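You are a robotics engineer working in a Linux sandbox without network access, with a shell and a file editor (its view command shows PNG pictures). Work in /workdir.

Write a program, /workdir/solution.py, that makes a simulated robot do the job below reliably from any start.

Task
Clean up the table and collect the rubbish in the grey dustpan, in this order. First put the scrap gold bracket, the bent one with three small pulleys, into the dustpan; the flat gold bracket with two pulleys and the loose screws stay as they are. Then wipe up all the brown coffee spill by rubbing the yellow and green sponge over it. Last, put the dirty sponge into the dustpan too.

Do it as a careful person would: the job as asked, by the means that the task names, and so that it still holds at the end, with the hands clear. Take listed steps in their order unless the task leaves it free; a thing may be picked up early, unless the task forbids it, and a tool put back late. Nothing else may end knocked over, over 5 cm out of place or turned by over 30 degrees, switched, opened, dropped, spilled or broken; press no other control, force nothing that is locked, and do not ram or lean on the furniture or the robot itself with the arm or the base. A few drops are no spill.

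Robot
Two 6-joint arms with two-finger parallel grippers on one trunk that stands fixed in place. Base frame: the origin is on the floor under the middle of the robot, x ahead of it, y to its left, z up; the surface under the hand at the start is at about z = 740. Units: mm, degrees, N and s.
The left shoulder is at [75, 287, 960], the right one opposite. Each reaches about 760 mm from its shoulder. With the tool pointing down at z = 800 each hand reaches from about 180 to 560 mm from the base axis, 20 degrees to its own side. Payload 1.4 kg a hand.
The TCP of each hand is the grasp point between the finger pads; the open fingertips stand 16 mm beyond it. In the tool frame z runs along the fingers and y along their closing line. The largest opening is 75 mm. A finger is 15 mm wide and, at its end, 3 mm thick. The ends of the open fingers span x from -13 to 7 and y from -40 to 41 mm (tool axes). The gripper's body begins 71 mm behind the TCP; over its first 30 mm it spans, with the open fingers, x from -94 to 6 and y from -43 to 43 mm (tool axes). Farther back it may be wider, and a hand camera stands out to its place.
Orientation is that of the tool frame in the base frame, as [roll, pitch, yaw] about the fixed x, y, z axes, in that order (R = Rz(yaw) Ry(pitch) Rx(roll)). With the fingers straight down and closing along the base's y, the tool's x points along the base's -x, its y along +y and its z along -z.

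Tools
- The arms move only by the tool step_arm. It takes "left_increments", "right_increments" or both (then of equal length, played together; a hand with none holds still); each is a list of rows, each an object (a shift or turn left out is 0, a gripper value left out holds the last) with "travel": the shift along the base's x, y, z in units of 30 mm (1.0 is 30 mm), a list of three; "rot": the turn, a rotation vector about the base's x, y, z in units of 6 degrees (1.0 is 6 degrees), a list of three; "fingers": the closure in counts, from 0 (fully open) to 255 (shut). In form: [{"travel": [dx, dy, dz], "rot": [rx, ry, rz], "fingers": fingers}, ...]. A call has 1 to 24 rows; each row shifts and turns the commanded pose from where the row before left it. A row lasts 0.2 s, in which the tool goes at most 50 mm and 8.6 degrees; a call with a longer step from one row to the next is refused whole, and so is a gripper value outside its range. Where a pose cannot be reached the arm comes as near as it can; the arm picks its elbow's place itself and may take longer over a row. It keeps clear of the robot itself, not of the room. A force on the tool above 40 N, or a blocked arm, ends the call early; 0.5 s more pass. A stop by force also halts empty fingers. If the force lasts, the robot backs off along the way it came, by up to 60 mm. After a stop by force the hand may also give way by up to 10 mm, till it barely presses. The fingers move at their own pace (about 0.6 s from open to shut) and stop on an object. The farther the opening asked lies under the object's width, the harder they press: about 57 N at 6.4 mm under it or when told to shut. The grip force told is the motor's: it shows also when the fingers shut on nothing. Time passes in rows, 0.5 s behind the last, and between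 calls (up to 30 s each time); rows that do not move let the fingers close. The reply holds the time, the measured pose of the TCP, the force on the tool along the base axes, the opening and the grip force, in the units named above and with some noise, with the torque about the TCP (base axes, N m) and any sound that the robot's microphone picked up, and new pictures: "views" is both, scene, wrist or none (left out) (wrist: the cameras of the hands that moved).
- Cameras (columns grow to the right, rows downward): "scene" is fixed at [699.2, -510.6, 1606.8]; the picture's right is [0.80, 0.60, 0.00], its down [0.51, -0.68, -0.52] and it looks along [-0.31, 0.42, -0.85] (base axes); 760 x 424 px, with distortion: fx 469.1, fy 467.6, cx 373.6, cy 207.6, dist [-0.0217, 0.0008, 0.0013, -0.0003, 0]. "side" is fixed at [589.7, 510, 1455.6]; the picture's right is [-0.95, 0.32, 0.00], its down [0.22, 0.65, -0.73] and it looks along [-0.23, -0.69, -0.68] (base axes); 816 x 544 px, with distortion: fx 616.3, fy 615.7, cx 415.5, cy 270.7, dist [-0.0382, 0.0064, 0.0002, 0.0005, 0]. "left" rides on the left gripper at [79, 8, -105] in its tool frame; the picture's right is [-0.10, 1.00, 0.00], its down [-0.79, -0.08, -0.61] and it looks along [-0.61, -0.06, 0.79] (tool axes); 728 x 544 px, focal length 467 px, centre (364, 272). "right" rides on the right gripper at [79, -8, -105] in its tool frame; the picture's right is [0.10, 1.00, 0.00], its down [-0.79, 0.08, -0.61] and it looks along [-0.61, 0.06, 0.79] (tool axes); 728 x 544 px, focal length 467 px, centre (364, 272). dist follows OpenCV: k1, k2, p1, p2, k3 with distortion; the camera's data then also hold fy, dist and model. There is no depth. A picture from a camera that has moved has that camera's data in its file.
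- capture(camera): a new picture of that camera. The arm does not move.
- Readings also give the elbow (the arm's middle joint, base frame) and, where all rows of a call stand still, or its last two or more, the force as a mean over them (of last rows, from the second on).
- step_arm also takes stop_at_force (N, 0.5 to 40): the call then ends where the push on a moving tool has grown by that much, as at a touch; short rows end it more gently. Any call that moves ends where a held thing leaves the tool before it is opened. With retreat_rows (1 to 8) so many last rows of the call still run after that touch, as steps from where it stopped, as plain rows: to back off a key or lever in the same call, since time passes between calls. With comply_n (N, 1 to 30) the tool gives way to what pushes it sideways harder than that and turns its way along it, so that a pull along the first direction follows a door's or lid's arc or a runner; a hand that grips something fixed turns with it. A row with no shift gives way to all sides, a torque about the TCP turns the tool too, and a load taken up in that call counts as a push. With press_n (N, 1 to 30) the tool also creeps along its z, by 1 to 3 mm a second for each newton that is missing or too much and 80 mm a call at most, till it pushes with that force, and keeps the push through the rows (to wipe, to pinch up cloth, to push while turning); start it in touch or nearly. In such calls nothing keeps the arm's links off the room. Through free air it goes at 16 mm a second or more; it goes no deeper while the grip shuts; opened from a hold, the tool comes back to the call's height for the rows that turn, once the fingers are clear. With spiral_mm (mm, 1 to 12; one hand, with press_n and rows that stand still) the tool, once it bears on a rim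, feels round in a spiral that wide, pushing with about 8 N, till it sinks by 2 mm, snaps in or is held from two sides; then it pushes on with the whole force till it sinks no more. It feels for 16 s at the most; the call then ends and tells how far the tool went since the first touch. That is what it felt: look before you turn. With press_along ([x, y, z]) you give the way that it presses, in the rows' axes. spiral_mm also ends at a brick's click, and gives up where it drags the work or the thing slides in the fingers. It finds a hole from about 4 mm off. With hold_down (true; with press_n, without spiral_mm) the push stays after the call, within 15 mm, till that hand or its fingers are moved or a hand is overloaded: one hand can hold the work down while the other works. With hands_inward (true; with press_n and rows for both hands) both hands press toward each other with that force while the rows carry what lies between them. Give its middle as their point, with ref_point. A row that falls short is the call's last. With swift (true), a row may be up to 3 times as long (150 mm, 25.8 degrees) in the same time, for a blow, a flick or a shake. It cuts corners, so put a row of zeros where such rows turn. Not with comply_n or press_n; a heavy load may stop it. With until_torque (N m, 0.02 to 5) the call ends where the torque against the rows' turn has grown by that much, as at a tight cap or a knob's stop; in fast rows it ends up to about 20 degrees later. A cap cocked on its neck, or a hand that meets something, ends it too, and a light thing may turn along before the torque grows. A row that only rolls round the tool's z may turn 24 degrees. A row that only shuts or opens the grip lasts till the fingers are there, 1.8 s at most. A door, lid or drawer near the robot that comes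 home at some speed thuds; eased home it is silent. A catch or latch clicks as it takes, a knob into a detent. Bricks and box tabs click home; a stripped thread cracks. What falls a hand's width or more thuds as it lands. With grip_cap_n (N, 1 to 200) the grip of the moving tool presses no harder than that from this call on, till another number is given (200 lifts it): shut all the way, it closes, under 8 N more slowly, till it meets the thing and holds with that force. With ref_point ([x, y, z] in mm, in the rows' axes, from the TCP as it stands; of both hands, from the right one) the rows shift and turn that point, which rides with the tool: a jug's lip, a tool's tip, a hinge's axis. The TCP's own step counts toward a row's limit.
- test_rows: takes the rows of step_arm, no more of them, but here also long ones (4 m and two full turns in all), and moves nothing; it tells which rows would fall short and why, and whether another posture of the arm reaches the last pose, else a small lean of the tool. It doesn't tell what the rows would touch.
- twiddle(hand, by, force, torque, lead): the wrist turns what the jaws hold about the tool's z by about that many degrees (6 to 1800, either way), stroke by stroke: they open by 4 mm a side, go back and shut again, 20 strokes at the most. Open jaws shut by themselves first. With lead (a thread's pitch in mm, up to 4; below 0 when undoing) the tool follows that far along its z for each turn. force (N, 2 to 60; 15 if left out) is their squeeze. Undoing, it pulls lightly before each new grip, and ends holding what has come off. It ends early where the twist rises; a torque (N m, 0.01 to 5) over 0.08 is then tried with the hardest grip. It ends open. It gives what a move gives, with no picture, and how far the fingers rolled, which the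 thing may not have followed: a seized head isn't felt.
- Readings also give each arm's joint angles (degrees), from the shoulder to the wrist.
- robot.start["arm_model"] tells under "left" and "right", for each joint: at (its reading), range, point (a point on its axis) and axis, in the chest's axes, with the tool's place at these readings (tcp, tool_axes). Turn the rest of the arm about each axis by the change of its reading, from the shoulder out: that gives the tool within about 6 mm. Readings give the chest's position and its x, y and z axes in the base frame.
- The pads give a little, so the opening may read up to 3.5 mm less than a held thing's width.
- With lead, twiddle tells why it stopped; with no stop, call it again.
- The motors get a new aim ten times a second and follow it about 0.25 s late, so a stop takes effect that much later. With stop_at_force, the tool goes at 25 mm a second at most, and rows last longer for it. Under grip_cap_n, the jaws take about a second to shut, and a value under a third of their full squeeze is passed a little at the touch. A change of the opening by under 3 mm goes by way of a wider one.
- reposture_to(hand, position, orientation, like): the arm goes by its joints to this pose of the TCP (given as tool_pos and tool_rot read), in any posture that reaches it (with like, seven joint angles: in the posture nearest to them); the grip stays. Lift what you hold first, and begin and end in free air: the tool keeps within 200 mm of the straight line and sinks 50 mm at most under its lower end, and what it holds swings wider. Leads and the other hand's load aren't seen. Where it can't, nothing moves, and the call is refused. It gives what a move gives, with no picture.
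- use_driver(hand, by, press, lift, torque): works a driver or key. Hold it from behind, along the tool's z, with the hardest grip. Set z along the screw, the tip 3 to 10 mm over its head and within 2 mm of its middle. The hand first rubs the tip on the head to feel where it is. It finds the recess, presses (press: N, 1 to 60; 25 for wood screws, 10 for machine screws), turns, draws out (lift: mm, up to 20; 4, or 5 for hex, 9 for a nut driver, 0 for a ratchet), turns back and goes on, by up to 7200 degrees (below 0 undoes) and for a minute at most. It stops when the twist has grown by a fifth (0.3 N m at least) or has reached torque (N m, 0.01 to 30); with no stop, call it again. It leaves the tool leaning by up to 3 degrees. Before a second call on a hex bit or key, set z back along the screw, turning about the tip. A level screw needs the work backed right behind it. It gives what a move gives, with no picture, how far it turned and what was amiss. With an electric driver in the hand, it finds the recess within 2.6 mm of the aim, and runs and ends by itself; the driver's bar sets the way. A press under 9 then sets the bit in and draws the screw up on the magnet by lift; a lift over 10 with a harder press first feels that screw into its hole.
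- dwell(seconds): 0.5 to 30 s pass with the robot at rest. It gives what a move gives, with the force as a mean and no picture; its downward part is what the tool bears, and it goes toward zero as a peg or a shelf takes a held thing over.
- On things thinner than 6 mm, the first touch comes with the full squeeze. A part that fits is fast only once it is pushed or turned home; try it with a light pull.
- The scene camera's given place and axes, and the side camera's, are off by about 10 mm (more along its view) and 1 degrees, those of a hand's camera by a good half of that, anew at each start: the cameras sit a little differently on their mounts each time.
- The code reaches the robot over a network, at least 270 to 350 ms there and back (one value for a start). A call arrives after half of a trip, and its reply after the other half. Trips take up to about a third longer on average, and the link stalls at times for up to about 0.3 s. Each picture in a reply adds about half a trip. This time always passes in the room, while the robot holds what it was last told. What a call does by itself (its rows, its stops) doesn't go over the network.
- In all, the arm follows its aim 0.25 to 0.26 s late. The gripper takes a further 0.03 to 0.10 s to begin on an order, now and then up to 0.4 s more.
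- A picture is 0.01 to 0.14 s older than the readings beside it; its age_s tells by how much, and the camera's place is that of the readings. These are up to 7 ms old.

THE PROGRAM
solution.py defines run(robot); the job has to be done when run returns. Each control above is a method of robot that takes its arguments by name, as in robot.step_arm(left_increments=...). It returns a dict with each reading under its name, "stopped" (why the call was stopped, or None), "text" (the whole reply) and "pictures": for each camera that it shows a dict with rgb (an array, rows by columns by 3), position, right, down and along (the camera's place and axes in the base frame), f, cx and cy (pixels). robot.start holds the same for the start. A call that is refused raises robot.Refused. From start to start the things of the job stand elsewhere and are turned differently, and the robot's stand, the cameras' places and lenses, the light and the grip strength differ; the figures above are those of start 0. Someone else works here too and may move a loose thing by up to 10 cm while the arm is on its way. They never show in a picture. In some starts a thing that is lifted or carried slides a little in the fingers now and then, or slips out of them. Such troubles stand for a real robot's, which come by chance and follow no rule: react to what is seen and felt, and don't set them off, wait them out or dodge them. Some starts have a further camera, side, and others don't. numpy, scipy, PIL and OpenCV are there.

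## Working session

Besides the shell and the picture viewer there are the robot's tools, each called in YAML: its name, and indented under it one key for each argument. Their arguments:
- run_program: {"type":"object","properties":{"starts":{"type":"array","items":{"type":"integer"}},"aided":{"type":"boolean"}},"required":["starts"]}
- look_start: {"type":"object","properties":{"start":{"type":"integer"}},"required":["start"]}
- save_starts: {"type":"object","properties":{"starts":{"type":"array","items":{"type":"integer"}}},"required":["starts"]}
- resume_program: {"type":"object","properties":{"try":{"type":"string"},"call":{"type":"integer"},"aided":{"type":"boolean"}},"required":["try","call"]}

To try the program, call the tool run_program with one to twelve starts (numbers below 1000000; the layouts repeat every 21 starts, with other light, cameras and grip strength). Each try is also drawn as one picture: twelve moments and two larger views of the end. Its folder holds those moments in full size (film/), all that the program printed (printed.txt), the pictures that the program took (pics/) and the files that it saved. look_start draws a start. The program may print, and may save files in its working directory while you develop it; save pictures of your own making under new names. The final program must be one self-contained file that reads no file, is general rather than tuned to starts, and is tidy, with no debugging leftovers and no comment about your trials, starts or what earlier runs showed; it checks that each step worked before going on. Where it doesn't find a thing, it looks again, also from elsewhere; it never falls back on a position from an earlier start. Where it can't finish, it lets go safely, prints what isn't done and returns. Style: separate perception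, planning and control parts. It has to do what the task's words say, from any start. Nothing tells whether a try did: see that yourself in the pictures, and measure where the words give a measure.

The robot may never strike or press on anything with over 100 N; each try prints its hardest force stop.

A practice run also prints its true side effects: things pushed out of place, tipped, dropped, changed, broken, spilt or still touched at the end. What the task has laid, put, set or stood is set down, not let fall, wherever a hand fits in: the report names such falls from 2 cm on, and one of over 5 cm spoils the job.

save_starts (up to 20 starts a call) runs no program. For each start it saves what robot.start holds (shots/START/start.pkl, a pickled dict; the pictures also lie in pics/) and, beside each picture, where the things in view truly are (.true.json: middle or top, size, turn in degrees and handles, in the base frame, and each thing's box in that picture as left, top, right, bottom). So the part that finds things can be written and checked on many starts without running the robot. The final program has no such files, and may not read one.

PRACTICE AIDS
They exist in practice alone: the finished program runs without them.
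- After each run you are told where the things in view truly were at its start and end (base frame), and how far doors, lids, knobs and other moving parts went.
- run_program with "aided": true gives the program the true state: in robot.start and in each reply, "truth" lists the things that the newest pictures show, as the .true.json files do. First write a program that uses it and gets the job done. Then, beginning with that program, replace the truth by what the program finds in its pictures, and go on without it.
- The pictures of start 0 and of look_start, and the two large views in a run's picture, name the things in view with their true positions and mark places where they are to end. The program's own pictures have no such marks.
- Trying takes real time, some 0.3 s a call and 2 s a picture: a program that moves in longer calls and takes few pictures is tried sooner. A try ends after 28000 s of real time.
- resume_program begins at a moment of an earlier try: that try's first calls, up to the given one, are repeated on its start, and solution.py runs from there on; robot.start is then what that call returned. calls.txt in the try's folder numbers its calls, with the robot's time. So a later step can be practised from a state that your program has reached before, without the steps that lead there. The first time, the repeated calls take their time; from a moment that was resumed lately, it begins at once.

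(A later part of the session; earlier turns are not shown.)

View /workdir/dev/pics/a.png

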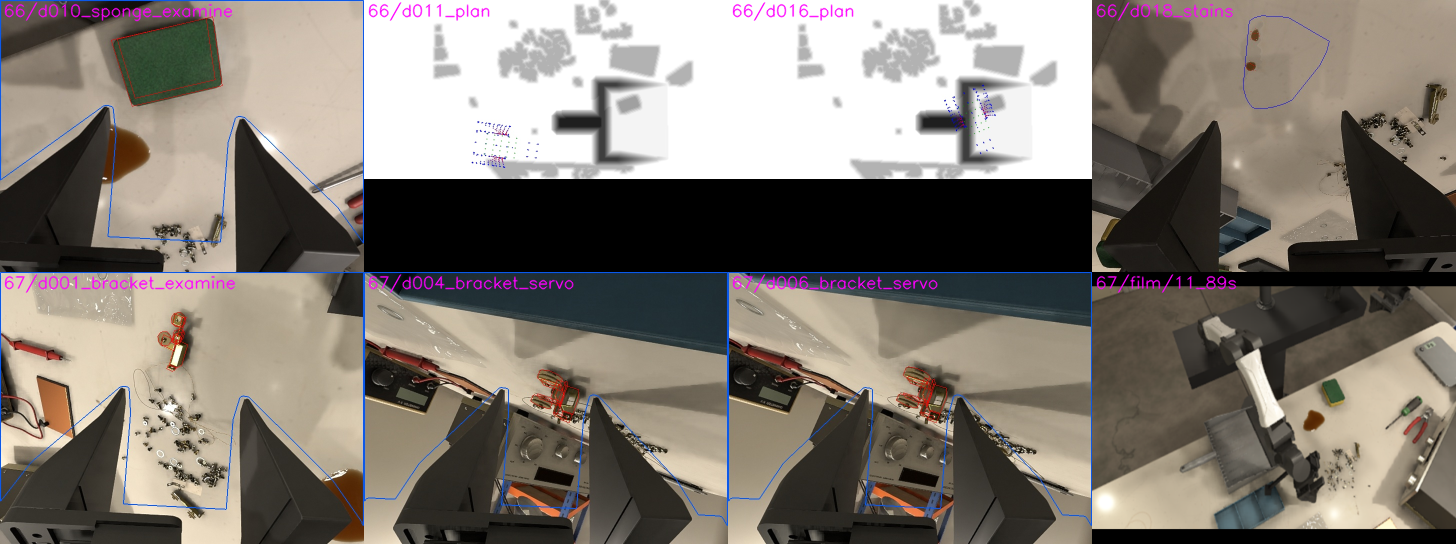

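```bash
cd /workdir/dev; wc -l p0.py p1.py p2.py p3.py dbg.py; cat build.sh; cat p0.py
```

```text
  305 p0.py
  445 p1.py
  337 p2.py
  602 p3.py
   80 dbg.py
 1769 total
#!/bin/bash
cd /workdir/dev
if [ "$1" = final ]; then cat p0.py p1.py p2.py p3.py | grep -v '#D$' > ../solution.py
else cat p0.py p1.py p2.py p3.py dbg.py > ../solution.py; fi
if [ "$1" = bracket ]; then cat >> ../solution.py <<'P'
def _only(self):
    print(self.persist(self.survey), self.persist(lambda: self.put_in_pan(BRACKET)))
Cleanup.run = _only
P
fi
python -m py_compile ../solution.py && wc -l ../solution.py
"""Cleans up a workbench with a two-armed robot.

The bent three-pulley bracket goes into the dustpan, the coffee is rubbed up with the sponge, and
the sponge follows the bracket. Units are mm, degrees and N, in the robot's base frame.
"""
from contextlib import suppress
from dataclasses import dataclass, replace
from typing import Callable

import cv2
import numpy as np
from scipy.ndimage import maximum_filter1d
from scipy.optimize import least_squares, minimize
from scipy.spatial.transform import Rotation

TABLE_Z = 740.0
WORK_LOW, WORK_HIGH = np.array([220.0, -640.0]), np.array([790.0, 520.0])
UP = np.array([0.0, 0.0, 1.0])
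LEVEL = np.array([1.0, 1.0, 0.0])

# The arm's links, and places on the hand in tool axes.
SHOULDER_OFFSET, UPPER_ARM, FOREARM, WRIST_LINK = 20.0, 264.0, 252.3, 74.0
FINGERS_DOWN = np.diag([-1.0, 1.0, -1.0])
WRIST = np.array([-44.3, 0.0, -166.0])
CAMERA = np.array([79.0, 0.0, -105.0])
PAD_MIDDLE = np.array([-4.0, 0.0, 4.0])
# The edges of a finger's pad: outward normal and distance from the TCP.
PAD_EDGES = np.array([[1, 0, 0, 7.5], [0, 0, 1, 16], [-0.81, 0, 0.585, 19.1]])
OPEN_FINGERTIPS = np.array([[8.0, -40.0, 16.0], [8.0, 40.0, 16.0]])
FULL_OPENING = 75.0
# Cuts through a finger: z, least x, greatest x, thickness.
FINGER_CUTS = np.array([[-64, -92, 9, 28], [-46, -92, 9, 26], [-20, -38, 8, 15], [16, -12, 7, 3]])

SPONGE_SIZE = (94.0, 64.0, 32.0)
SPONGE_CORNER = 7.5
BRACKET_SIZE = (56.0, 28.0, 27.0)
# The bent bracket's outline is wider than this, the flat one's slimmer.
BENT_WIDTH = 21.0
# Its sheet metal as ranges of x, y and z: first the square tube at one end, then that tube's lug.
BRACKET_BOXES = (((0, 25), (3, 11.5), (0, 13.5)), ((24, 27), (4, 11), (13, 20)),
                 ((-11, -3), (3, 4), (0, 21)), ((-11, -3), (3, 11), (21, 22)),
                 ((-27, 0), (3, 4), (7, 14)), ((-26, -16), (-8, 3), (7, 8)),
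                 ((-3, 8), (-13, 3), (12, 13)), ((-12, 0), (-2, 3), (1, 13)))
BRACKET_PULLEYS = ((-1, -9, 16), (-21, -5, 4))
PULLEY_RADIUS, TUBE_WIDTH = 7.2, 8.5
# The tilts and rolls in which it can come to rest.
BRACKET_RESTS = ((0, 0), (0, -90), (8, 167), (10, 54))
CLUTTER_HEIGHT = 22.0

# The dustpan in its own axes: x runs from the handle to the lip, z up from the table.
PAN_FRONT, PAN_LIP, PAN_SLOPE, PAN_BACK, PAN_HANDLE = 171.0, 129.0, 8.0, -43.0, -171.0
PAN_HALF_WIDTH, PAN_HANDLE_HALF_WIDTH = 121.0, 12.0
PAN_FLOOR, PAN_WALL, PAN_HANDLE_BOTTOM, PAN_HANDLE_TOP = 3.0, 55.0, 41.0, 64.0

# Leaning fingers skid outward on the bench by this much times the sine of their lean.
SKID = 13.0
PINCH_STEP = 5.0
RANGE_DOUBT = 3.0
PULLEY_CLEARANCE = 4.0
HOVER_CLEARANCE = 20.0
TRAVEL_CLEARANCE = 25.0
WIPE_OVERLAP = 16.0
# The gap left to the dustpan's handle; it narrows with each pass that leaves coffee under it.
HANDLE_GAPS = (18.0, 8.0, -2.0, -12.0, -20.0)
# How far under the table's surface the soft arm is aimed while it rubs.
WIPE_DEPTH = 12.0
GRIP_FORCE = 25.0
ROWS_PER_CALL = 24
ATTEMPTS = 8


# --------------------------------------------------------------------------------------------------
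# Geometry
# --------------------------------------------------------------------------------------------------

def turn(axes, angles):
    """Rotation matrices for angles about moving axes, such as "ZXY"."""
    return Rotation.from_euler(axes, angles, degrees=True).as_matrix()


def turn_by(vector):
    return Rotation.from_rotvec(vector, degrees=True).as_matrix()


def heading(yaw):
    return np.array([np.cos(np.radians(yaw)), np.sin(np.radians(yaw)), 0.0])


def bearing(offset):
    return np.degrees(np.arctan2(offset[..., 1], offset[..., 0]))


def apart(a, b):
    """The distance between places as seen from above."""
    return np.linalg.norm(np.asarray(a)[..., :2] - np.asarray(b)[..., :2], axis=-1)


def nearest(things, place):
    return min(things, key=lambda thing: apart(thing.centre, place), default=None)


def skew(a, b):
    """The signed angle between two lines, given by their directions."""
    return (a - b + 90) % 180 - 90


def at_height(point, z):
    return np.array([point[0], point[1], z], float)


def combinations(*values):
    return np.stack(np.meshgrid(*values, indexing="ij"), -1).reshape(-1, len(values)).astype(float)


def in_work_area(point):
    return bool(np.all(point[:2] > WORK_LOW) and np.all(point[:2] < WORK_HIGH))


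def flat_area(points):
    return cv2.contourArea(np.float32(points[:, :2]))


def flat_hull(points):
    return points[cv2.convexHull(np.float32(points[:, :2]), returnPoints=False)[:, 0]]


class Grid:
    """A top-down raster of a part of the table: rows run along x, columns along y."""

    def __init__(self, low, high, cell):
        self.low, self.cell = np.asarray(low, float), cell
        self.shape = tuple(np.ceil((high - self.low) / cell).astype(int))
        self.xy = self.low + cell * np.moveaxis(np.indices(self.shape), 0, -1)

    def points(self, z=TABLE_Z):
        return np.dstack([self.xy, np.full(self.shape, z)])

    def filled(self, outline):
        corners = np.rint((outline[:, :2] - self.low) / self.cell)[:, ::-1]
        return cv2.fillConvexPoly(np.zeros(self.shape, np.uint8), corners.astype(np.int32, "C"), 1) > 0

    def sample(self, layer, points):
        index = np.rint((points[..., :2] - self.low) / self.cell).astype(int)
        index = np.clip(index, 0, np.array(self.shape) - 1)
        return layer[index[..., 0], index[..., 1]]


BENCH = Grid(WORK_LOW, WORK_HIGH, 2.5)


@dataclass
class Pose:
    """A pose of the tool, or a stack of them."""

    position: np.ndarray
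    rotation: np.ndarray

    def __getitem__(self, index):
        return Pose(self.position[index], self.rotation[index])

    def shifted(self, shift):
        return Pose(self.position + shift, self.rotation)

    def turned(self, rotation, about):
        return Pose(about + rotation @ (self.position - about), rotation @ self.rotation)

    def drawn_back(self, height):
        """Moved back along the fingers until it stands that much higher."""
        return self.shifted(self.rotation[..., 2] * height / self.rotation[..., 2:, 2])

    def to_base(self, points):
        return self.position[..., None, :] + points @ np.swapaxes(self.rotation, -1, -2)

    def to_tool(self, points):
        return (points - self.position) @ self.rotation

    def pad_depth(self, points):
        """How far points lie within the outline of the finger pads; negative outside."""
        local = (points - self.position[..., None, :]) @ self.rotation
        return np.min(PAD_EDGES[:, 3] - local @ PAD_EDGES[:, :3].T, axis=-1)

    def tip_rise(self, travel):
        """How far the lower fingertip rises while slanted fingers close by that much."""
        return np.abs(self.rotation[..., 2:, 1]) * travel / 2 * UP

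    def centring_shift(self, point):
        """The level shift that brings a point midway between the fingers."""
        closing = self.rotation[..., 1]
        beside = np.sum(closing * (point - self.position), axis=-1, keepdims=True)
        return closing * LEVEL * beside / (1 - closing[..., 2:] ** 2)

    def way_to(self, other):
        """The shift and the rotation vector that lead to another pose."""
        rotation = Rotation.from_matrix(other.rotation @ self.rotation.T)
        return other.position - self.position, rotation.as_rotvec(degrees=True)


@dataclass
class Thing:
    """An upright box round something seen; yaw is the direction of its length.

    Where more is known of it, shape holds its convex parts in the box's axes.
    """

    centre: np.ndarray
    yaw: float
    size: tuple
    whole: bool = True
    shape: tuple = ()

    def parts(self):
        axes = turn("Z", self.yaw)
        return [self.centre + part @ axes.T for part in self.shape]

    def points(self, count=2):
        unit = combinations(*[np.linspace(-0.5, 0.5, count)] * 2, [-0.5, 0.5])
        return self.centre + (unit * self.size) @ turn("Z", self.yaw).T

    def inside(self, points):
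        """How far places lie within its outline; negative outside."""
        local = (points - self.centre) @ turn("Z", self.yaw)
        return np.min(np.array(self.size[:2]) / 2 - np.abs(local[..., :2]), axis=-1)


@dataclass
class Spill:
    centre: np.ndarray
    outline: np.ndarray
    dirt: np.ndarray  # places that are still to be wiped

    def surroundings(self, radius):
        return Grid(self.centre[:2] - radius, self.centre[:2] + radius + 0.5, 1.0)


@dataclass
class Dustpan:
    origin: np.ndarray
    yaw: float
    certainty: float = 0.0

    def to_base(self, points):
        return self.origin + np.asarray(points, float) @ turn("Z", self.yaw).T

    def to_own(self, points):
        return (points - self.origin) @ turn("Z", self.yaw)

    def holds(self, point):
        x, y, _ = self.to_own(point)
        return PAN_BACK < x < PAN_LIP and abs(y) < PAN_HALF_WIDTH

    def stands_like(self, other):
        return apart(self.parts()[0], other.parts()[0]).mean() < 20

    def parts(self, margin=0.0):
        """The corners of its body, its handle and its lip, widened by a margin."""
        sides = (-PAN_HALF_WIDTH, PAN_HALF_WIDTH)
        profile = ((PAN_FRONT, 0), (PAN_SLOPE, PAN_WALL), (PAN_BACK, PAN_WALL), (PAN_BACK, 0))
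        body = [(x, y, z) for x, z in profile for y in sides]
        ends = ((PAN_BACK, PAN_HANDLE_BOTTOM + 7), (PAN_HANDLE, PAN_HANDLE_TOP - 7))
        handle = [(x, y * PAN_HANDLE_HALF_WIDTH, z + rise)
                  for x, z in ends for y, rise in ((-1, 0), (1, 0), (0, -7), (0, 7))]
        lip = [(x, y, 1) for x in (PAN_LIP, PAN_FRONT) for y in sides]
        rim = np.array([margin * heading(yaw) for yaw in (range(0, 360, 45) if margin else [0])])
        return [np.vstack(self.to_base(part) + rim[:, None]) for part in (body, handle, lip)]

    def parts_before(self, place, eye):
        """Those of its parts that stand near the line of sight to a place."""
        line = np.linspace(place, eye, 12)[3:, :2]
        return [part for part in self.parts(margin=5)
                if max(cv2.pointPolygonTest(np.float32(flat_hull(part)[:, :2]), tuple(point), True)
                       for point in line) > -15]

    def heights(self, points, with_handle=True):
        """How far its walls and its handle rise over the table at these places."""
        own = self.to_own(points)
        x, y = own[..., 0], np.abs(own[..., 1])
        body = (x > PAN_BACK) & (x < PAN_FRONT) & (y < PAN_HALF_WIDTH)
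        side = np.interp(x, [PAN_SLOPE, PAN_FRONT], [PAN_WALL, PAN_FLOOR])
        handle = (x > PAN_HANDLE) & (x <= PAN_BACK) & (y < PAN_HANDLE_HALF_WIDTH) & with_handle
        parts = [handle, body & (x < PAN_BACK + 12), body & (y > PAN_HALF_WIDTH - 5), body]
        return np.select(parts, [PAN_HANDLE_TOP, PAN_WALL, side, PAN_FLOOR])


def finger_points(opening, side):
    """Points on the faces of one finger, in tool axes."""
    points = []
    for z in (16, 8, 0, -10, -20, -33, -46, -64):
        least, most, thickness = (np.interp(z, FINGER_CUTS[:, 0], cut) for cut in FINGER_CUTS.T[1:])
        across = np.linspace(least, most, 2 + int((most - least) / 14))
        points.append(combinations(across, side * (opening / 2 + np.array([0, thickness])), [z]))
    return np.vstack(points)


def hand_parts(opening):
    """Points on the two fingers, the gripper's body, the wrist and the camera, in tool axes."""
    body = combinations(np.linspace(-94, 8, 4), np.linspace(-66, 66, 5), [-62, -85])
    wrist = combinations([-85, -10], [-40, 40], [-85, -240])
    camera = np.vstack([combinations([72, 100], [-22, 0, 22], [-100, -128]), [[20, 0, -130]]])
    return [finger_points(opening, -1), finger_points(opening, 1), body, wrist, camera]


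def hand_points(opening):
    return np.vstack(hand_parts(opening))
```

```bash
cd /workdir/dev; sed -n 1,520p p1.py
```

```text
# --------------------------------------------------------------------------------------------------
# Perception
# --------------------------------------------------------------------------------------------------

def disc(radius):
    size = 2 * max(1, int(round(radius))) + 1
    return cv2.getStructuringElement(cv2.MORPH_ELLIPSE, (size, size))


def opened(mask, radius):
    return cv2.morphologyEx(np.uint8(mask), cv2.MORPH_OPEN, disc(radius))


def closed(mask, radius):
    return cv2.morphologyEx(np.uint8(mask), cv2.MORPH_CLOSE, disc(radius))


def grown(mask, radius):
    return cv2.dilate(np.uint8(mask), disc(radius)) > 0


def picture_axes(picture):
    return np.column_stack([picture["right"], picture["down"], picture["along"]])


class View:
    """A picture with its camera's place, and its colours measured against the table's own."""

    def __init__(self, picture, origin, axes, white=None):
        self.origin, self.axes = np.asarray(origin, float), axes
        self.focal = np.array([picture["f"], picture.get("fy", picture["f"])])
        self.middle = np.array([picture["cx"], picture["cy"]]) - 0.5
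        self.radial = np.asarray(picture.get("dist", (0.0, 0.0)), float)[:2]
        rgb = cv2.GaussianBlur(np.asarray(picture["rgb"], np.float32), (0, 0), 0.8)
        self.visible = np.zeros(rgb.shape[:2], np.uint8)
        self.visible[1:-1, 1:-1] = 1
        table = self._table_colour(rgb)
        self.white = table / table.mean() if white is None else white
        logs = np.log(rgb / self.white + 6).astype(np.float32)
        self.red = logs[..., 0] - logs[..., 1]
        self.yellow = logs[..., 1] - logs[..., 2]
        self.warm = self.red + self.yellow
        self.light = (rgb.mean(axis=2) / table.mean()).astype(np.float32)

    def _table_colour(self, rgb):
        grid = Grid(WORK_LOW, WORK_HIGH, 6.0)
        colours = self.top_down(rgb, grid)[self.top_down(self.visible, grid) > 0]
        if len(colours) < 100:
            colours = rgb[::8, ::8].reshape(-1, 3)
        light = colours.sum(axis=1)
        return np.median(colours[light >= np.median(light)], axis=0) + 1e-3

    def _stretch(self, flat):
        squared = np.minimum(np.sum(flat ** 2, axis=-1, keepdims=True), 2.0)
        return 1 + self.radial[0] * squared + self.radial[1] * squared ** 2

    def project(self, points):
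        local = (np.asarray(points, float) - self.origin) @ self.axes
        flat = local[..., :2] / np.maximum(local[..., 2:], 5.0)
        return flat * self._stretch(flat) * self.focal + self.middle

    def rays(self, pixels):
        flat = bent = (np.asarray(pixels, float) - self.middle) / self.focal
        for _ in range(3):
            flat = bent / self._stretch(flat)
        return np.concatenate([flat, np.ones_like(flat[..., :1])], axis=-1) @ self.axes.T

    def to_plane(self, pixels, z=TABLE_Z):
        rays = self.rays(pixels)
        return self.origin + rays * (z - self.origin[2]) / np.minimum(rays[..., 2:], -1e-3)

    def top_down(self, layer, grid, z=TABLE_Z):
        pixels = self.project(grid.points(z)).astype(np.float32)
        return cv2.remap(layer, pixels[..., 0], pixels[..., 1], cv2.INTER_LINEAR)

    def pixel_size(self, point):
        return (point - self.origin) @ self.axes[:, 2] / self.focal[0]

    def silhouette(self, *parts):
        """A mask of convex parts, each given by its corners."""
        mask = np.zeros_like(self.visible)
        for corners in parts:
            pixels = np.clip(self.project(corners), -4000, 4000)
            cv2.fillConvexPoly(mask, cv2.convexHull(np.int32(pixels * 4)), 1, shift=2)
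        return mask

    def filled(self, outline):
        return cv2.fillPoly(np.zeros_like(self.visible), [outline], 1) > 0

    def hide(self, parts, margin):
        self.visible[grown(self.silhouette(*parts), margin)] = 0

    def share_in_sight(self, thing):
        return cv2.mean(self.visible, self.silhouette(*thing.parts() or [thing.points()]))[0]

    def outlines(self, mask):
        """The outline of each patch of a mask, and which of its points are true edges."""
        clear = cv2.erode(self.visible, disc(2))
        found, _ = cv2.findContours(np.uint8(mask) & self.visible, cv2.RETR_EXTERNAL,
                                    cv2.CHAIN_APPROX_NONE)
        found = [outline[:, 0] for outline in found if len(outline) >= 12]
        return [(outline, clear[outline[:, 1], outline[:, 0]] > 0) for outline in found]

    def coffee(self):
        return (self.red > 0.2) & (self.yellow > self.red) & (self.yellow < 3.5 * self.red)

    def green(self):
        return (self.red < -0.15) & (self.yellow > 0.08)

    def gold(self):
        return (self.yellow > 0.15) & (np.abs(self.red) < 0.06 + 0.18 * self.yellow)


def principal_box(points, smear):
    """Centre, direction, length and width of an outline that a slanting view has smeared."""
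    moments = cv2.moments(np.float32(points[:, :2]))
    spread = np.array([[moments["mu20"], moments["mu11"]], [moments["mu11"], moments["mu02"]]])
    spread = spread / moments["m00"] - np.outer(smear[:2], smear[:2]) / 16
    yaw = np.degrees(np.arctan2(2 * spread[0, 1], spread[0, 0] - spread[1, 1])) / 2
    axes = turn("Z", yaw)
    local = points @ axes
    length, width, _ = np.sqrt(np.maximum(np.ptp(local, axis=0) ** 2 - (smear @ axes) ** 2, 0))
    return axes @ (local.min(axis=0) + local.max(axis=0)) / 2, yaw, length, width


def find_spills(view):
    """The largest puddle of coffee with the smaller ones round it, if all of them are in sight."""
    patches = [(view.to_plane(outline), true.all())
               for outline, true in view.outlines(opened(view.coffee(), 1))]
    patches = [patch for patch in patches if in_work_area(patch[0].mean(axis=0))]
    largest = max((points for points, _ in patches), key=flat_area, default=None)
    if largest is None or flat_area(largest) < 1000:
        return []
    patches = [patch for patch in patches if apart(patch[0][::4, None], largest[::4]).min() < 15]
    outline = flat_hull(np.vstack([points for points, _ in patches]))
    moments = cv2.moments(np.float32(outline[:, :2]))
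    centre = np.array([moments["m10"] / moments["m00"], moments["m01"] / moments["m00"], TABLE_Z])
    dirt = BENCH.points()[BENCH.filled(outline)]
    return [Spill(centre, outline, dirt)] if all(whole for _, whole in patches) else []


def follow_spill(view, spill):
    """Where the middle of a known spill appears, though other things may hide most of it."""
    grid = spill.surroundings(160)
    coffee = view.top_down(view.coffee() & view.visible, grid)
    warm = cv2.GaussianBlur(view.top_down(view.warm, grid), (0, 0), 1)
    bare = opened((warm > -0.03) & (warm < 0.2) & view.top_down(view.visible, grid), 4)
    pattern = cv2.GaussianBlur(np.float32(grid.filled(spill.outline)), (0, 0), 3)
    wet, dry = (cv2.filter2D(np.float32(mask), -1, pattern / pattern.sum(),
                             borderType=cv2.BORDER_CONSTANT).ravel() for mask in (coffee, bare))
    best = np.argmax(wet - dry)
    note("match", wet[best], dry[best])  #D
    return grid.points().reshape(-1, 3)[best] if wet[best] > 0.15 else None


def find_stains(view, spill):
    """Places round a wiped spill that are still tinted, and the share of it that is in sight."""
    grid = spill.surroundings(100)
    wetted = grid.filled(spill.outline)
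    seen = ~grown(view.top_down(view.visible, grid) == 0, 3)
    if not seen[wetted].any():
        return np.empty((0, 3)), 0.0
    # Shadows are slightly warmer than the lit table; the second term cancels that.
    tint = view.warm + 0.1 * np.log(np.clip(view.light, 0.3, 1.0))
    tint = cv2.GaussianBlur(view.top_down(tint, grid), (0, 0), 1.2)
    tint -= np.median(tint[seen])
    foreign = grown(opened(view.top_down(np.uint8(view.green() | view.gold()), grid), 2), 8)
    film = opened(tint > 0.04, 2) & grown(wetted, 8)
    drops = (tint > 0.12) & (view.top_down(view.red, grid) > 0.07) & grown(wetted, 40)
    stains = grid.points()[(film | drops) & seen & ~foreign > 0]
    return stains if len(stains) >= 4 else stains[:0], float(np.mean((seen & (tint > -0.08))[wetted]))


def fit_sponge(view, pixels, size, corner, yaws):
    """Fits a rounded box on the table to edge pixels; gives it and its mean misfit."""
    levels = np.array([view.to_plane(pixels, TABLE_Z + z) for z in np.linspace(1, size[2], 9)])
    core = np.array(size[:2]) / 2 - corner

    def misfit(pose):
        x, y, yaw, swell = pose
        beyond = np.abs((levels - [x, y, 0]) @ turn("Z", yaw))[..., :2] - core
        distance = np.linalg.norm(np.maximum(beyond, 0), axis=-1) + np.minimum(beyond.max(-1), 0)
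        return np.append(distance.min(axis=0) - corner - swell, [swell / 2] * (len(pixels) // 4))

    x, y, _ = levels[4].mean(axis=0)
    best = min((least_squares(misfit, [x, y, yaw, 0.0], loss="soft_l1", max_nfev=30)
                for yaw in yaws), key=lambda fit: fit.cost)
    sponge = Thing(at_height(best.x, TABLE_Z + size[2] / 2), best.x[2], size)
    return sponge, float(np.mean(np.abs(best.fun)))


def find_sponges(view, last=None):
    """Patches with the sponge's colours and shape, lying flat or on a long side; best first."""
    green, yellow = view.green(), view.gold() & (view.yellow > 0.3)
    length, width, height = SPONGE_SIZE
    yaws = (0.0, 45.0, 90.0, 135.0) if last is None else (last.yaw,)
    found = []
    for outline, true in view.outlines(opened(closed(green | yellow, 2), 2)):
        points = view.to_plane(outline, TABLE_Z + height / 2)
        middle = points.mean(axis=0)
        if not in_work_area(middle) or not 2500 < flat_area(points) < 25000 or true.sum() < 20:
            continue
        pad = opened(view.filled(outline) & green, 1) > 0
        # The scouring pad's green is a bluish one, though less so in deep shade.
        bluish = view.yellow[pad] < -view.red[pad] * np.interp(view.light[pad], [0.2, 0.3], [1.1, 0.85])
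        if pad.any() and bluish.mean() < 0.5:
            continue
        pixels = outline[true][::max(1, true.sum() // 120)]
        flat = fit_sponge(view, pixels, SPONGE_SIZE, SPONGE_CORNER, yaws)
        on_edge = fit_sponge(view, pixels, (length, height, width), 2.0, yaws)
        stands_on_edge = last.size != SPONGE_SIZE if last else on_edge[1] < 0.5 * flat[1]
        sponge, misfit = on_edge if stands_on_edge else flat
        mottling = np.std(np.log(view.light[pad])) if pad.any() else 0.2
        if misfit < 6.0:
            found.append((misfit + 10 * mottling, replace(sponge, whole=true.mean() > 0.6)))
    return [sponge for _, sponge in sorted(found, key=lambda pair: pair[0])]


def bracket_shape(rest):
    """The bent bracket's parts as it rests in one way, counted from the middle of its box."""
    wheel = np.array([PULLEY_RADIUS * heading(yaw) + z * UP
                      for yaw in range(0, 360, 45) for z in (-2, 2)])
    parts = [combinations(*box) for box in BRACKET_BOXES] + [wheel + hub for hub in BRACKET_PULLEYS]
    parts = [part @ turn("YX", rest).T for part in parts]
    low, high = np.vstack(parts).min(axis=0), np.vstack(parts).max(axis=0)
    return tuple(part - at_height((low + high) / 2, low[2] + BRACKET_SIZE[2] / 2) for part in parts)


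def fit_bracket(view, guesses, steps):
    """Matches the bracket's silhouette to what is yellow, by steps in yaw, x, y and perhaps z."""
    yellow = np.float32(np.interp(view.yellow, [0.08, 0.24], [-1, 1]) * view.visible)
    simplex = np.vstack([np.zeros(len(steps)), np.diag(steps)])

    def changed(guess, change):
        shift = np.append(change[1:], 0)[:3]
        return replace(guess, centre=guess.centre + shift, yaw=guess.yaw + change[0])

    def mismatch(change, guess):
        mask = view.silhouette(*changed(guess, change).parts())
        return -cv2.mean(yellow, mask)[0] * cv2.countNonZero(mask)

    def improved(guess):
        fit = minimize(mismatch, simplex[0], args=(guess,), method="Nelder-Mead",
                       options={"initial_simplex": simplex, "xatol": 0.3, "fatol": 20})
        return fit.fun, changed(guess, fit.x)

    _, best = min(map(improved, guesses), key=lambda pair: pair[0])
    return improved(best)[1]


def find_brackets(view, last=None):
    """Gold patches of a bracket's size, glints included; the stoutest first.

    Seen from near by, they get the bent bracket's shape. Given where it was last seen, it is only
    followed from there, in height as well.
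    """
    height = BRACKET_SIZE[2]
    gold = view.gold() & (view.light > 0.08)
    if last:
        guesses = [replace(last, centre=last.centre + z * UP) for z in (0, -8, 8)]
        bracket = fit_bracket(view, guesses, [8, 4, 4, 4])
        covered = view.silhouette(*bracket.parts()) & view.visible
        return [bracket] if cv2.mean(np.uint8(gold), covered)[0] > 0.45 else []
    foreign = grown(opened(view.green() | view.coffee(), 1), 3)
    glints = (view.light > 1.3 * cv2.blur(view.light, (41, 41))) & (view.light > 1.15)
    found = []
    for outline, true in view.outlines(opened(closed(gold | glints & grown(gold, 3), 1), 1)):
        points = view.to_plane(outline, TABLE_Z + height / 2)
        if not 280 < flat_area(points) < 3500 or foreign[outline[:, 1], outline[:, 0]].mean() > 0.25:
            continue
        ray = view.rays(outline.mean(axis=0))
        centre, yaw, length, width = principal_box(points, 0.75 * height * ray / ray[2])
        dull = view.yellow[view.filled(outline)].mean() < 0.19
        if dull or not in_work_area(centre) or not 35 < length < 120:
            continue
        bracket = Thing(centre, yaw, (length, width, height), true.mean() > 0.9)
        if view.pixel_size(centre) < 1.0:
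            guesses = [replace(bracket, yaw=yaw + flip, shape=bracket_shape(rest))
                       for rest in BRACKET_RESTS for flip in (0, 180)]
            bracket = fit_bracket(view, guesses, [12, 4, 4])
        found.append(bracket)
    return sorted(found, key=lambda thing: -thing.size[1])


def find_dustpans(view, last=None):
    """Matches the dustpan's silhouette to what is bluer than the table, and its lip to the dark.

    Given where it was last seen, it is only followed from there, and may be half hidden.
    """
    warm = cv2.GaussianBlur(view.warm, (0, 0), 1.0)
    known = view.visible * ~(view.green() | view.gold())
    grey = np.float32(np.minimum(np.interp(warm, [-0.3, -0.22, -0.05, -0.02], [-1, 1, 1, -1]),
                                 np.interp(view.light, [0.22, 0.4], [-0.5, 1])) * known)
    black = np.float32(np.minimum(np.interp(warm, [-0.3, -0.2, 0, 0.05], [-1, 2, 2, -1]),
                                  np.interp(view.light, [0.38, 0.6], [1.5, -1])) * known)

    def agreement(pose):
        """The mean agreement and the number of pixels for the body, the handle and the lip."""
        parts = Dustpan(at_height(pose, TABLE_Z), pose[2]).parts()
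        body, handle, lip = (view.silhouette(part) & known for part in parts)
        pairs = ((grey, cv2.subtract(body, lip)), (grey, cv2.subtract(handle, body)), (black, lip))
        return np.array([(cv2.mean(tone, mask)[0], cv2.countNonZero(mask)) for tone, mask in pairs])

    def mismatch(pose):
        return -np.prod(agreement(pose), axis=1) @ [1.0, 2.0, 1.0]

    if last:
        guesses = [np.append(last.origin[:2], last.yaw)]
    else:
        likeness = cv2.blur(view.top_down(grey, BENCH, TABLE_Z + 15).clip(0), (79, 79),
                            borderType=cv2.BORDER_CONSTANT)
        middle = BENCH.xy.reshape(-1, 2)[np.argmax(likeness)]
        guesses = [np.append(middle - (PAN_LIP + PAN_BACK) / 2 * heading(yaw)[:2], yaw)
                   for yaw in range(0, 360, 10)]
        guesses = [min(quarter, key=mismatch) for quarter in np.array_split(guesses, 4)]
    steps = np.vstack([np.zeros(3), np.diag([15.0, 15.0, 8.0])])
    best = min((minimize(mismatch, guess, method="Nelder-Mead",
                         options={"initial_simplex": guess + steps, "xatol": 0.3, "fatol": 5})
                for guess in guesses), key=lambda fit: fit.fun)
    pan = Dustpan(at_height(best.x, TABLE_Z), best.x[2])
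    in_sight = view.top_down(view.visible, BENCH)[pan.heights(BENCH.points()) > 0]
    body, _, lip = agreement(best.x)[:, 0]
    note("pan", pan.origin, pan.yaw, in_sight.sum(), body, lip)  #D
    if not in_sight.size or in_sight.mean() < 0.3 or body < 0.35:
        return []
    pan.certainty = in_sight.mean() * (body + lip / 2)
    return [pan] if last or in_sight.mean() > 0.6 and lip > 0.3 else []


def find_threads(view):
    """A mask of fine lines, such as a cord's, followed from where they are clear into where they fade."""
    blue = view.light * np.exp(-view.warm) + 0.1
    contrast = 1 - blue / cv2.morphologyEx(blue, cv2.MORPH_CLOSE, disc(3))
    faint = contrast > 0.02 + 5 * np.median(contrast)
    _, labels = cv2.connectedComponents(np.uint8(grown(faint, 3)))
    clear_pixels = np.bincount(labels.ravel(), contrast.ravel() > 0.08)
    return (closed(faint, 2) > 0) & (clear_pixels[labels] > 50)


def find_clutter(view, known_parts):
    """Where the bench shows anything but bare table and the known parts, and where it was seen."""
    size = view.pixel_size(view.to_plane(view.middle * [1.0, 0.6]))
    around = cv2.morphologyEx(view.light, cv2.MORPH_CLOSE, disc(np.clip(5 / size, 2, 12)))
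    odd = (view.light < 0.7 * around) | (view.light < 0.3) | (np.abs(view.warm) > 0.16)
    odd |= find_threads(view)
    seen = (view.visible > 0) & ~grown(view.silhouette(*known_parts), 3 / size)
    spread = max(1, round(BENCH.cell / size))
    share = cv2.blur(np.float32(odd & seen), (spread, spread))
    return view.top_down(share, BENCH, TABLE_Z + 3) > 0.15, view.top_down(view.visible, BENCH) > 0


def find_fingertips(views, expected):
    """The pixels of both open fingertips: the tops of what stays dark in all the views."""
    light = np.max([view.light for view in views], axis=0)
    tips = []
    for column, row in np.int32(expected):
        left, top = column - 70, row - 50
        dark = np.uint8(light[top:top + 150, left:left + 140] < 0.62)
        _, labels, stats, _ = cv2.connectedComponentsWithStats(dark)
        if len(stats) < 2:
            return None
        rows, columns = np.nonzero(labels == 1 + np.argmax(stats[1:, cv2.CC_STAT_AREA]))
        if rows.min() == 0 or np.sum(rows == rows.min() + 12) > 30:
            return None
        tips.append((left + columns[rows < rows.min() + 4].mean(), top + rows.min() - 0.5))
    return np.array(tips)


@dataclass
class Shot:
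    """A hand camera's picture with the tool's pose and opening as they were read."""

    picture: dict
    pose: Pose
    opening: float


class HandEye:
    """Corrects an arm's readings for its hand's tilt, shift and sag and its camera's seat."""

    def __init__(self, shot, shoulder):
        self.mount = shot.pose.to_tool(np.asarray(shot.picture["position"], float))
        self.axes = shot.pose.rotation.T @ picture_axes(shot.picture)
        self.shoulder, self.white = shoulder, None
        self.tilt, self.shift, self.sag = np.zeros(3), np.zeros(3), 0.0

    def _tilted(self, pose, tilt):
        """The pose turned about the wrist, by a rotation vector that swings round with the arm."""
        wrist = pose.position + pose.rotation @ WRIST
        return pose.turned(turn_by(turn("Z", bearing(wrist - self.shoulder)) @ tilt), wrist)

    def corrected(self, pose):
        return self._tilted(pose, self.tilt).shifted(self.shift - self.sag * UP)

    def as_read(self, pose):
        return self._tilted(pose.shifted(self.sag * UP - self.shift), -self.tilt)

    def _camera(self, shot):
        pose = self.corrected(shot.pose)
        return pose.position + pose.rotation @ self.mount, pose.rotation @ self.axes

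    def view(self, shot):
        view = View(shot.picture, *self._camera(shot), self.white)
        view.hide(map(self.corrected(shot.pose).to_base, hand_parts(shot.opening)[:3]), 5)
        return view

    def seat_camera(self, shots):
        """Places the camera on the hand so that the open fingertips appear where they are seen."""
        views = [self.view(shot) for shot in shots]
        self.white = np.median([view.white for view in views], axis=0)
        pose = self.corrected(shots[0].pose)
        tips = find_fingertips(views, views[0].project(pose.to_base(OPEN_FINGERTIPS)))
        note("tips", tips)  #D
        if tips is not None:
            rays = views[0].rays(tips) @ pose.rotation
            rays /= rays[:, 2:]
            depth = np.ptp(OPEN_FINGERTIPS[:, 1]) / np.linalg.norm(rays[1] - rays[0])
            mount = OPEN_FINGERTIPS.mean(axis=0) - depth * rays.mean(axis=0)
            note("mount", mount - self.mount)  #D
            if np.linalg.norm(mount - self.mount) < 25:
                self.mount = mount

    def level(self, shots, spill):
        """Finds the tilt and shift that put the spill at its place in all the shots, if it can."""
        views = [(shot, self.view(shot)) for shot in shots]
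        sightings = [(shot, view, view.project(centre)) for shot, view in views
                     if (centre := follow_spill(view, spill)) is not None]
        if len(sightings) < 3:
            return False

        def places(tilt):
            self.tilt = tilt
            for shot, view, _ in sightings:
                view.origin, view.axes = self._camera(shot)
            return np.array([view.to_plane(pixel) for _, view, pixel in sightings])

        def scatter(tilt):
            return np.append((places(tilt) - places(tilt).mean(axis=0)) / 1.5, tilt / 4.0)

        fit = least_squares(scatter, np.full(3, 0.1))
        self.shift = self.shift + spill.centre - places(fit.x)[-1]
        note("tilt", fit.x, "shift", self.shift, fit.fun[:-3].reshape(-1, 3)[:, :2].ravel() * 2)  #D
        return True
```

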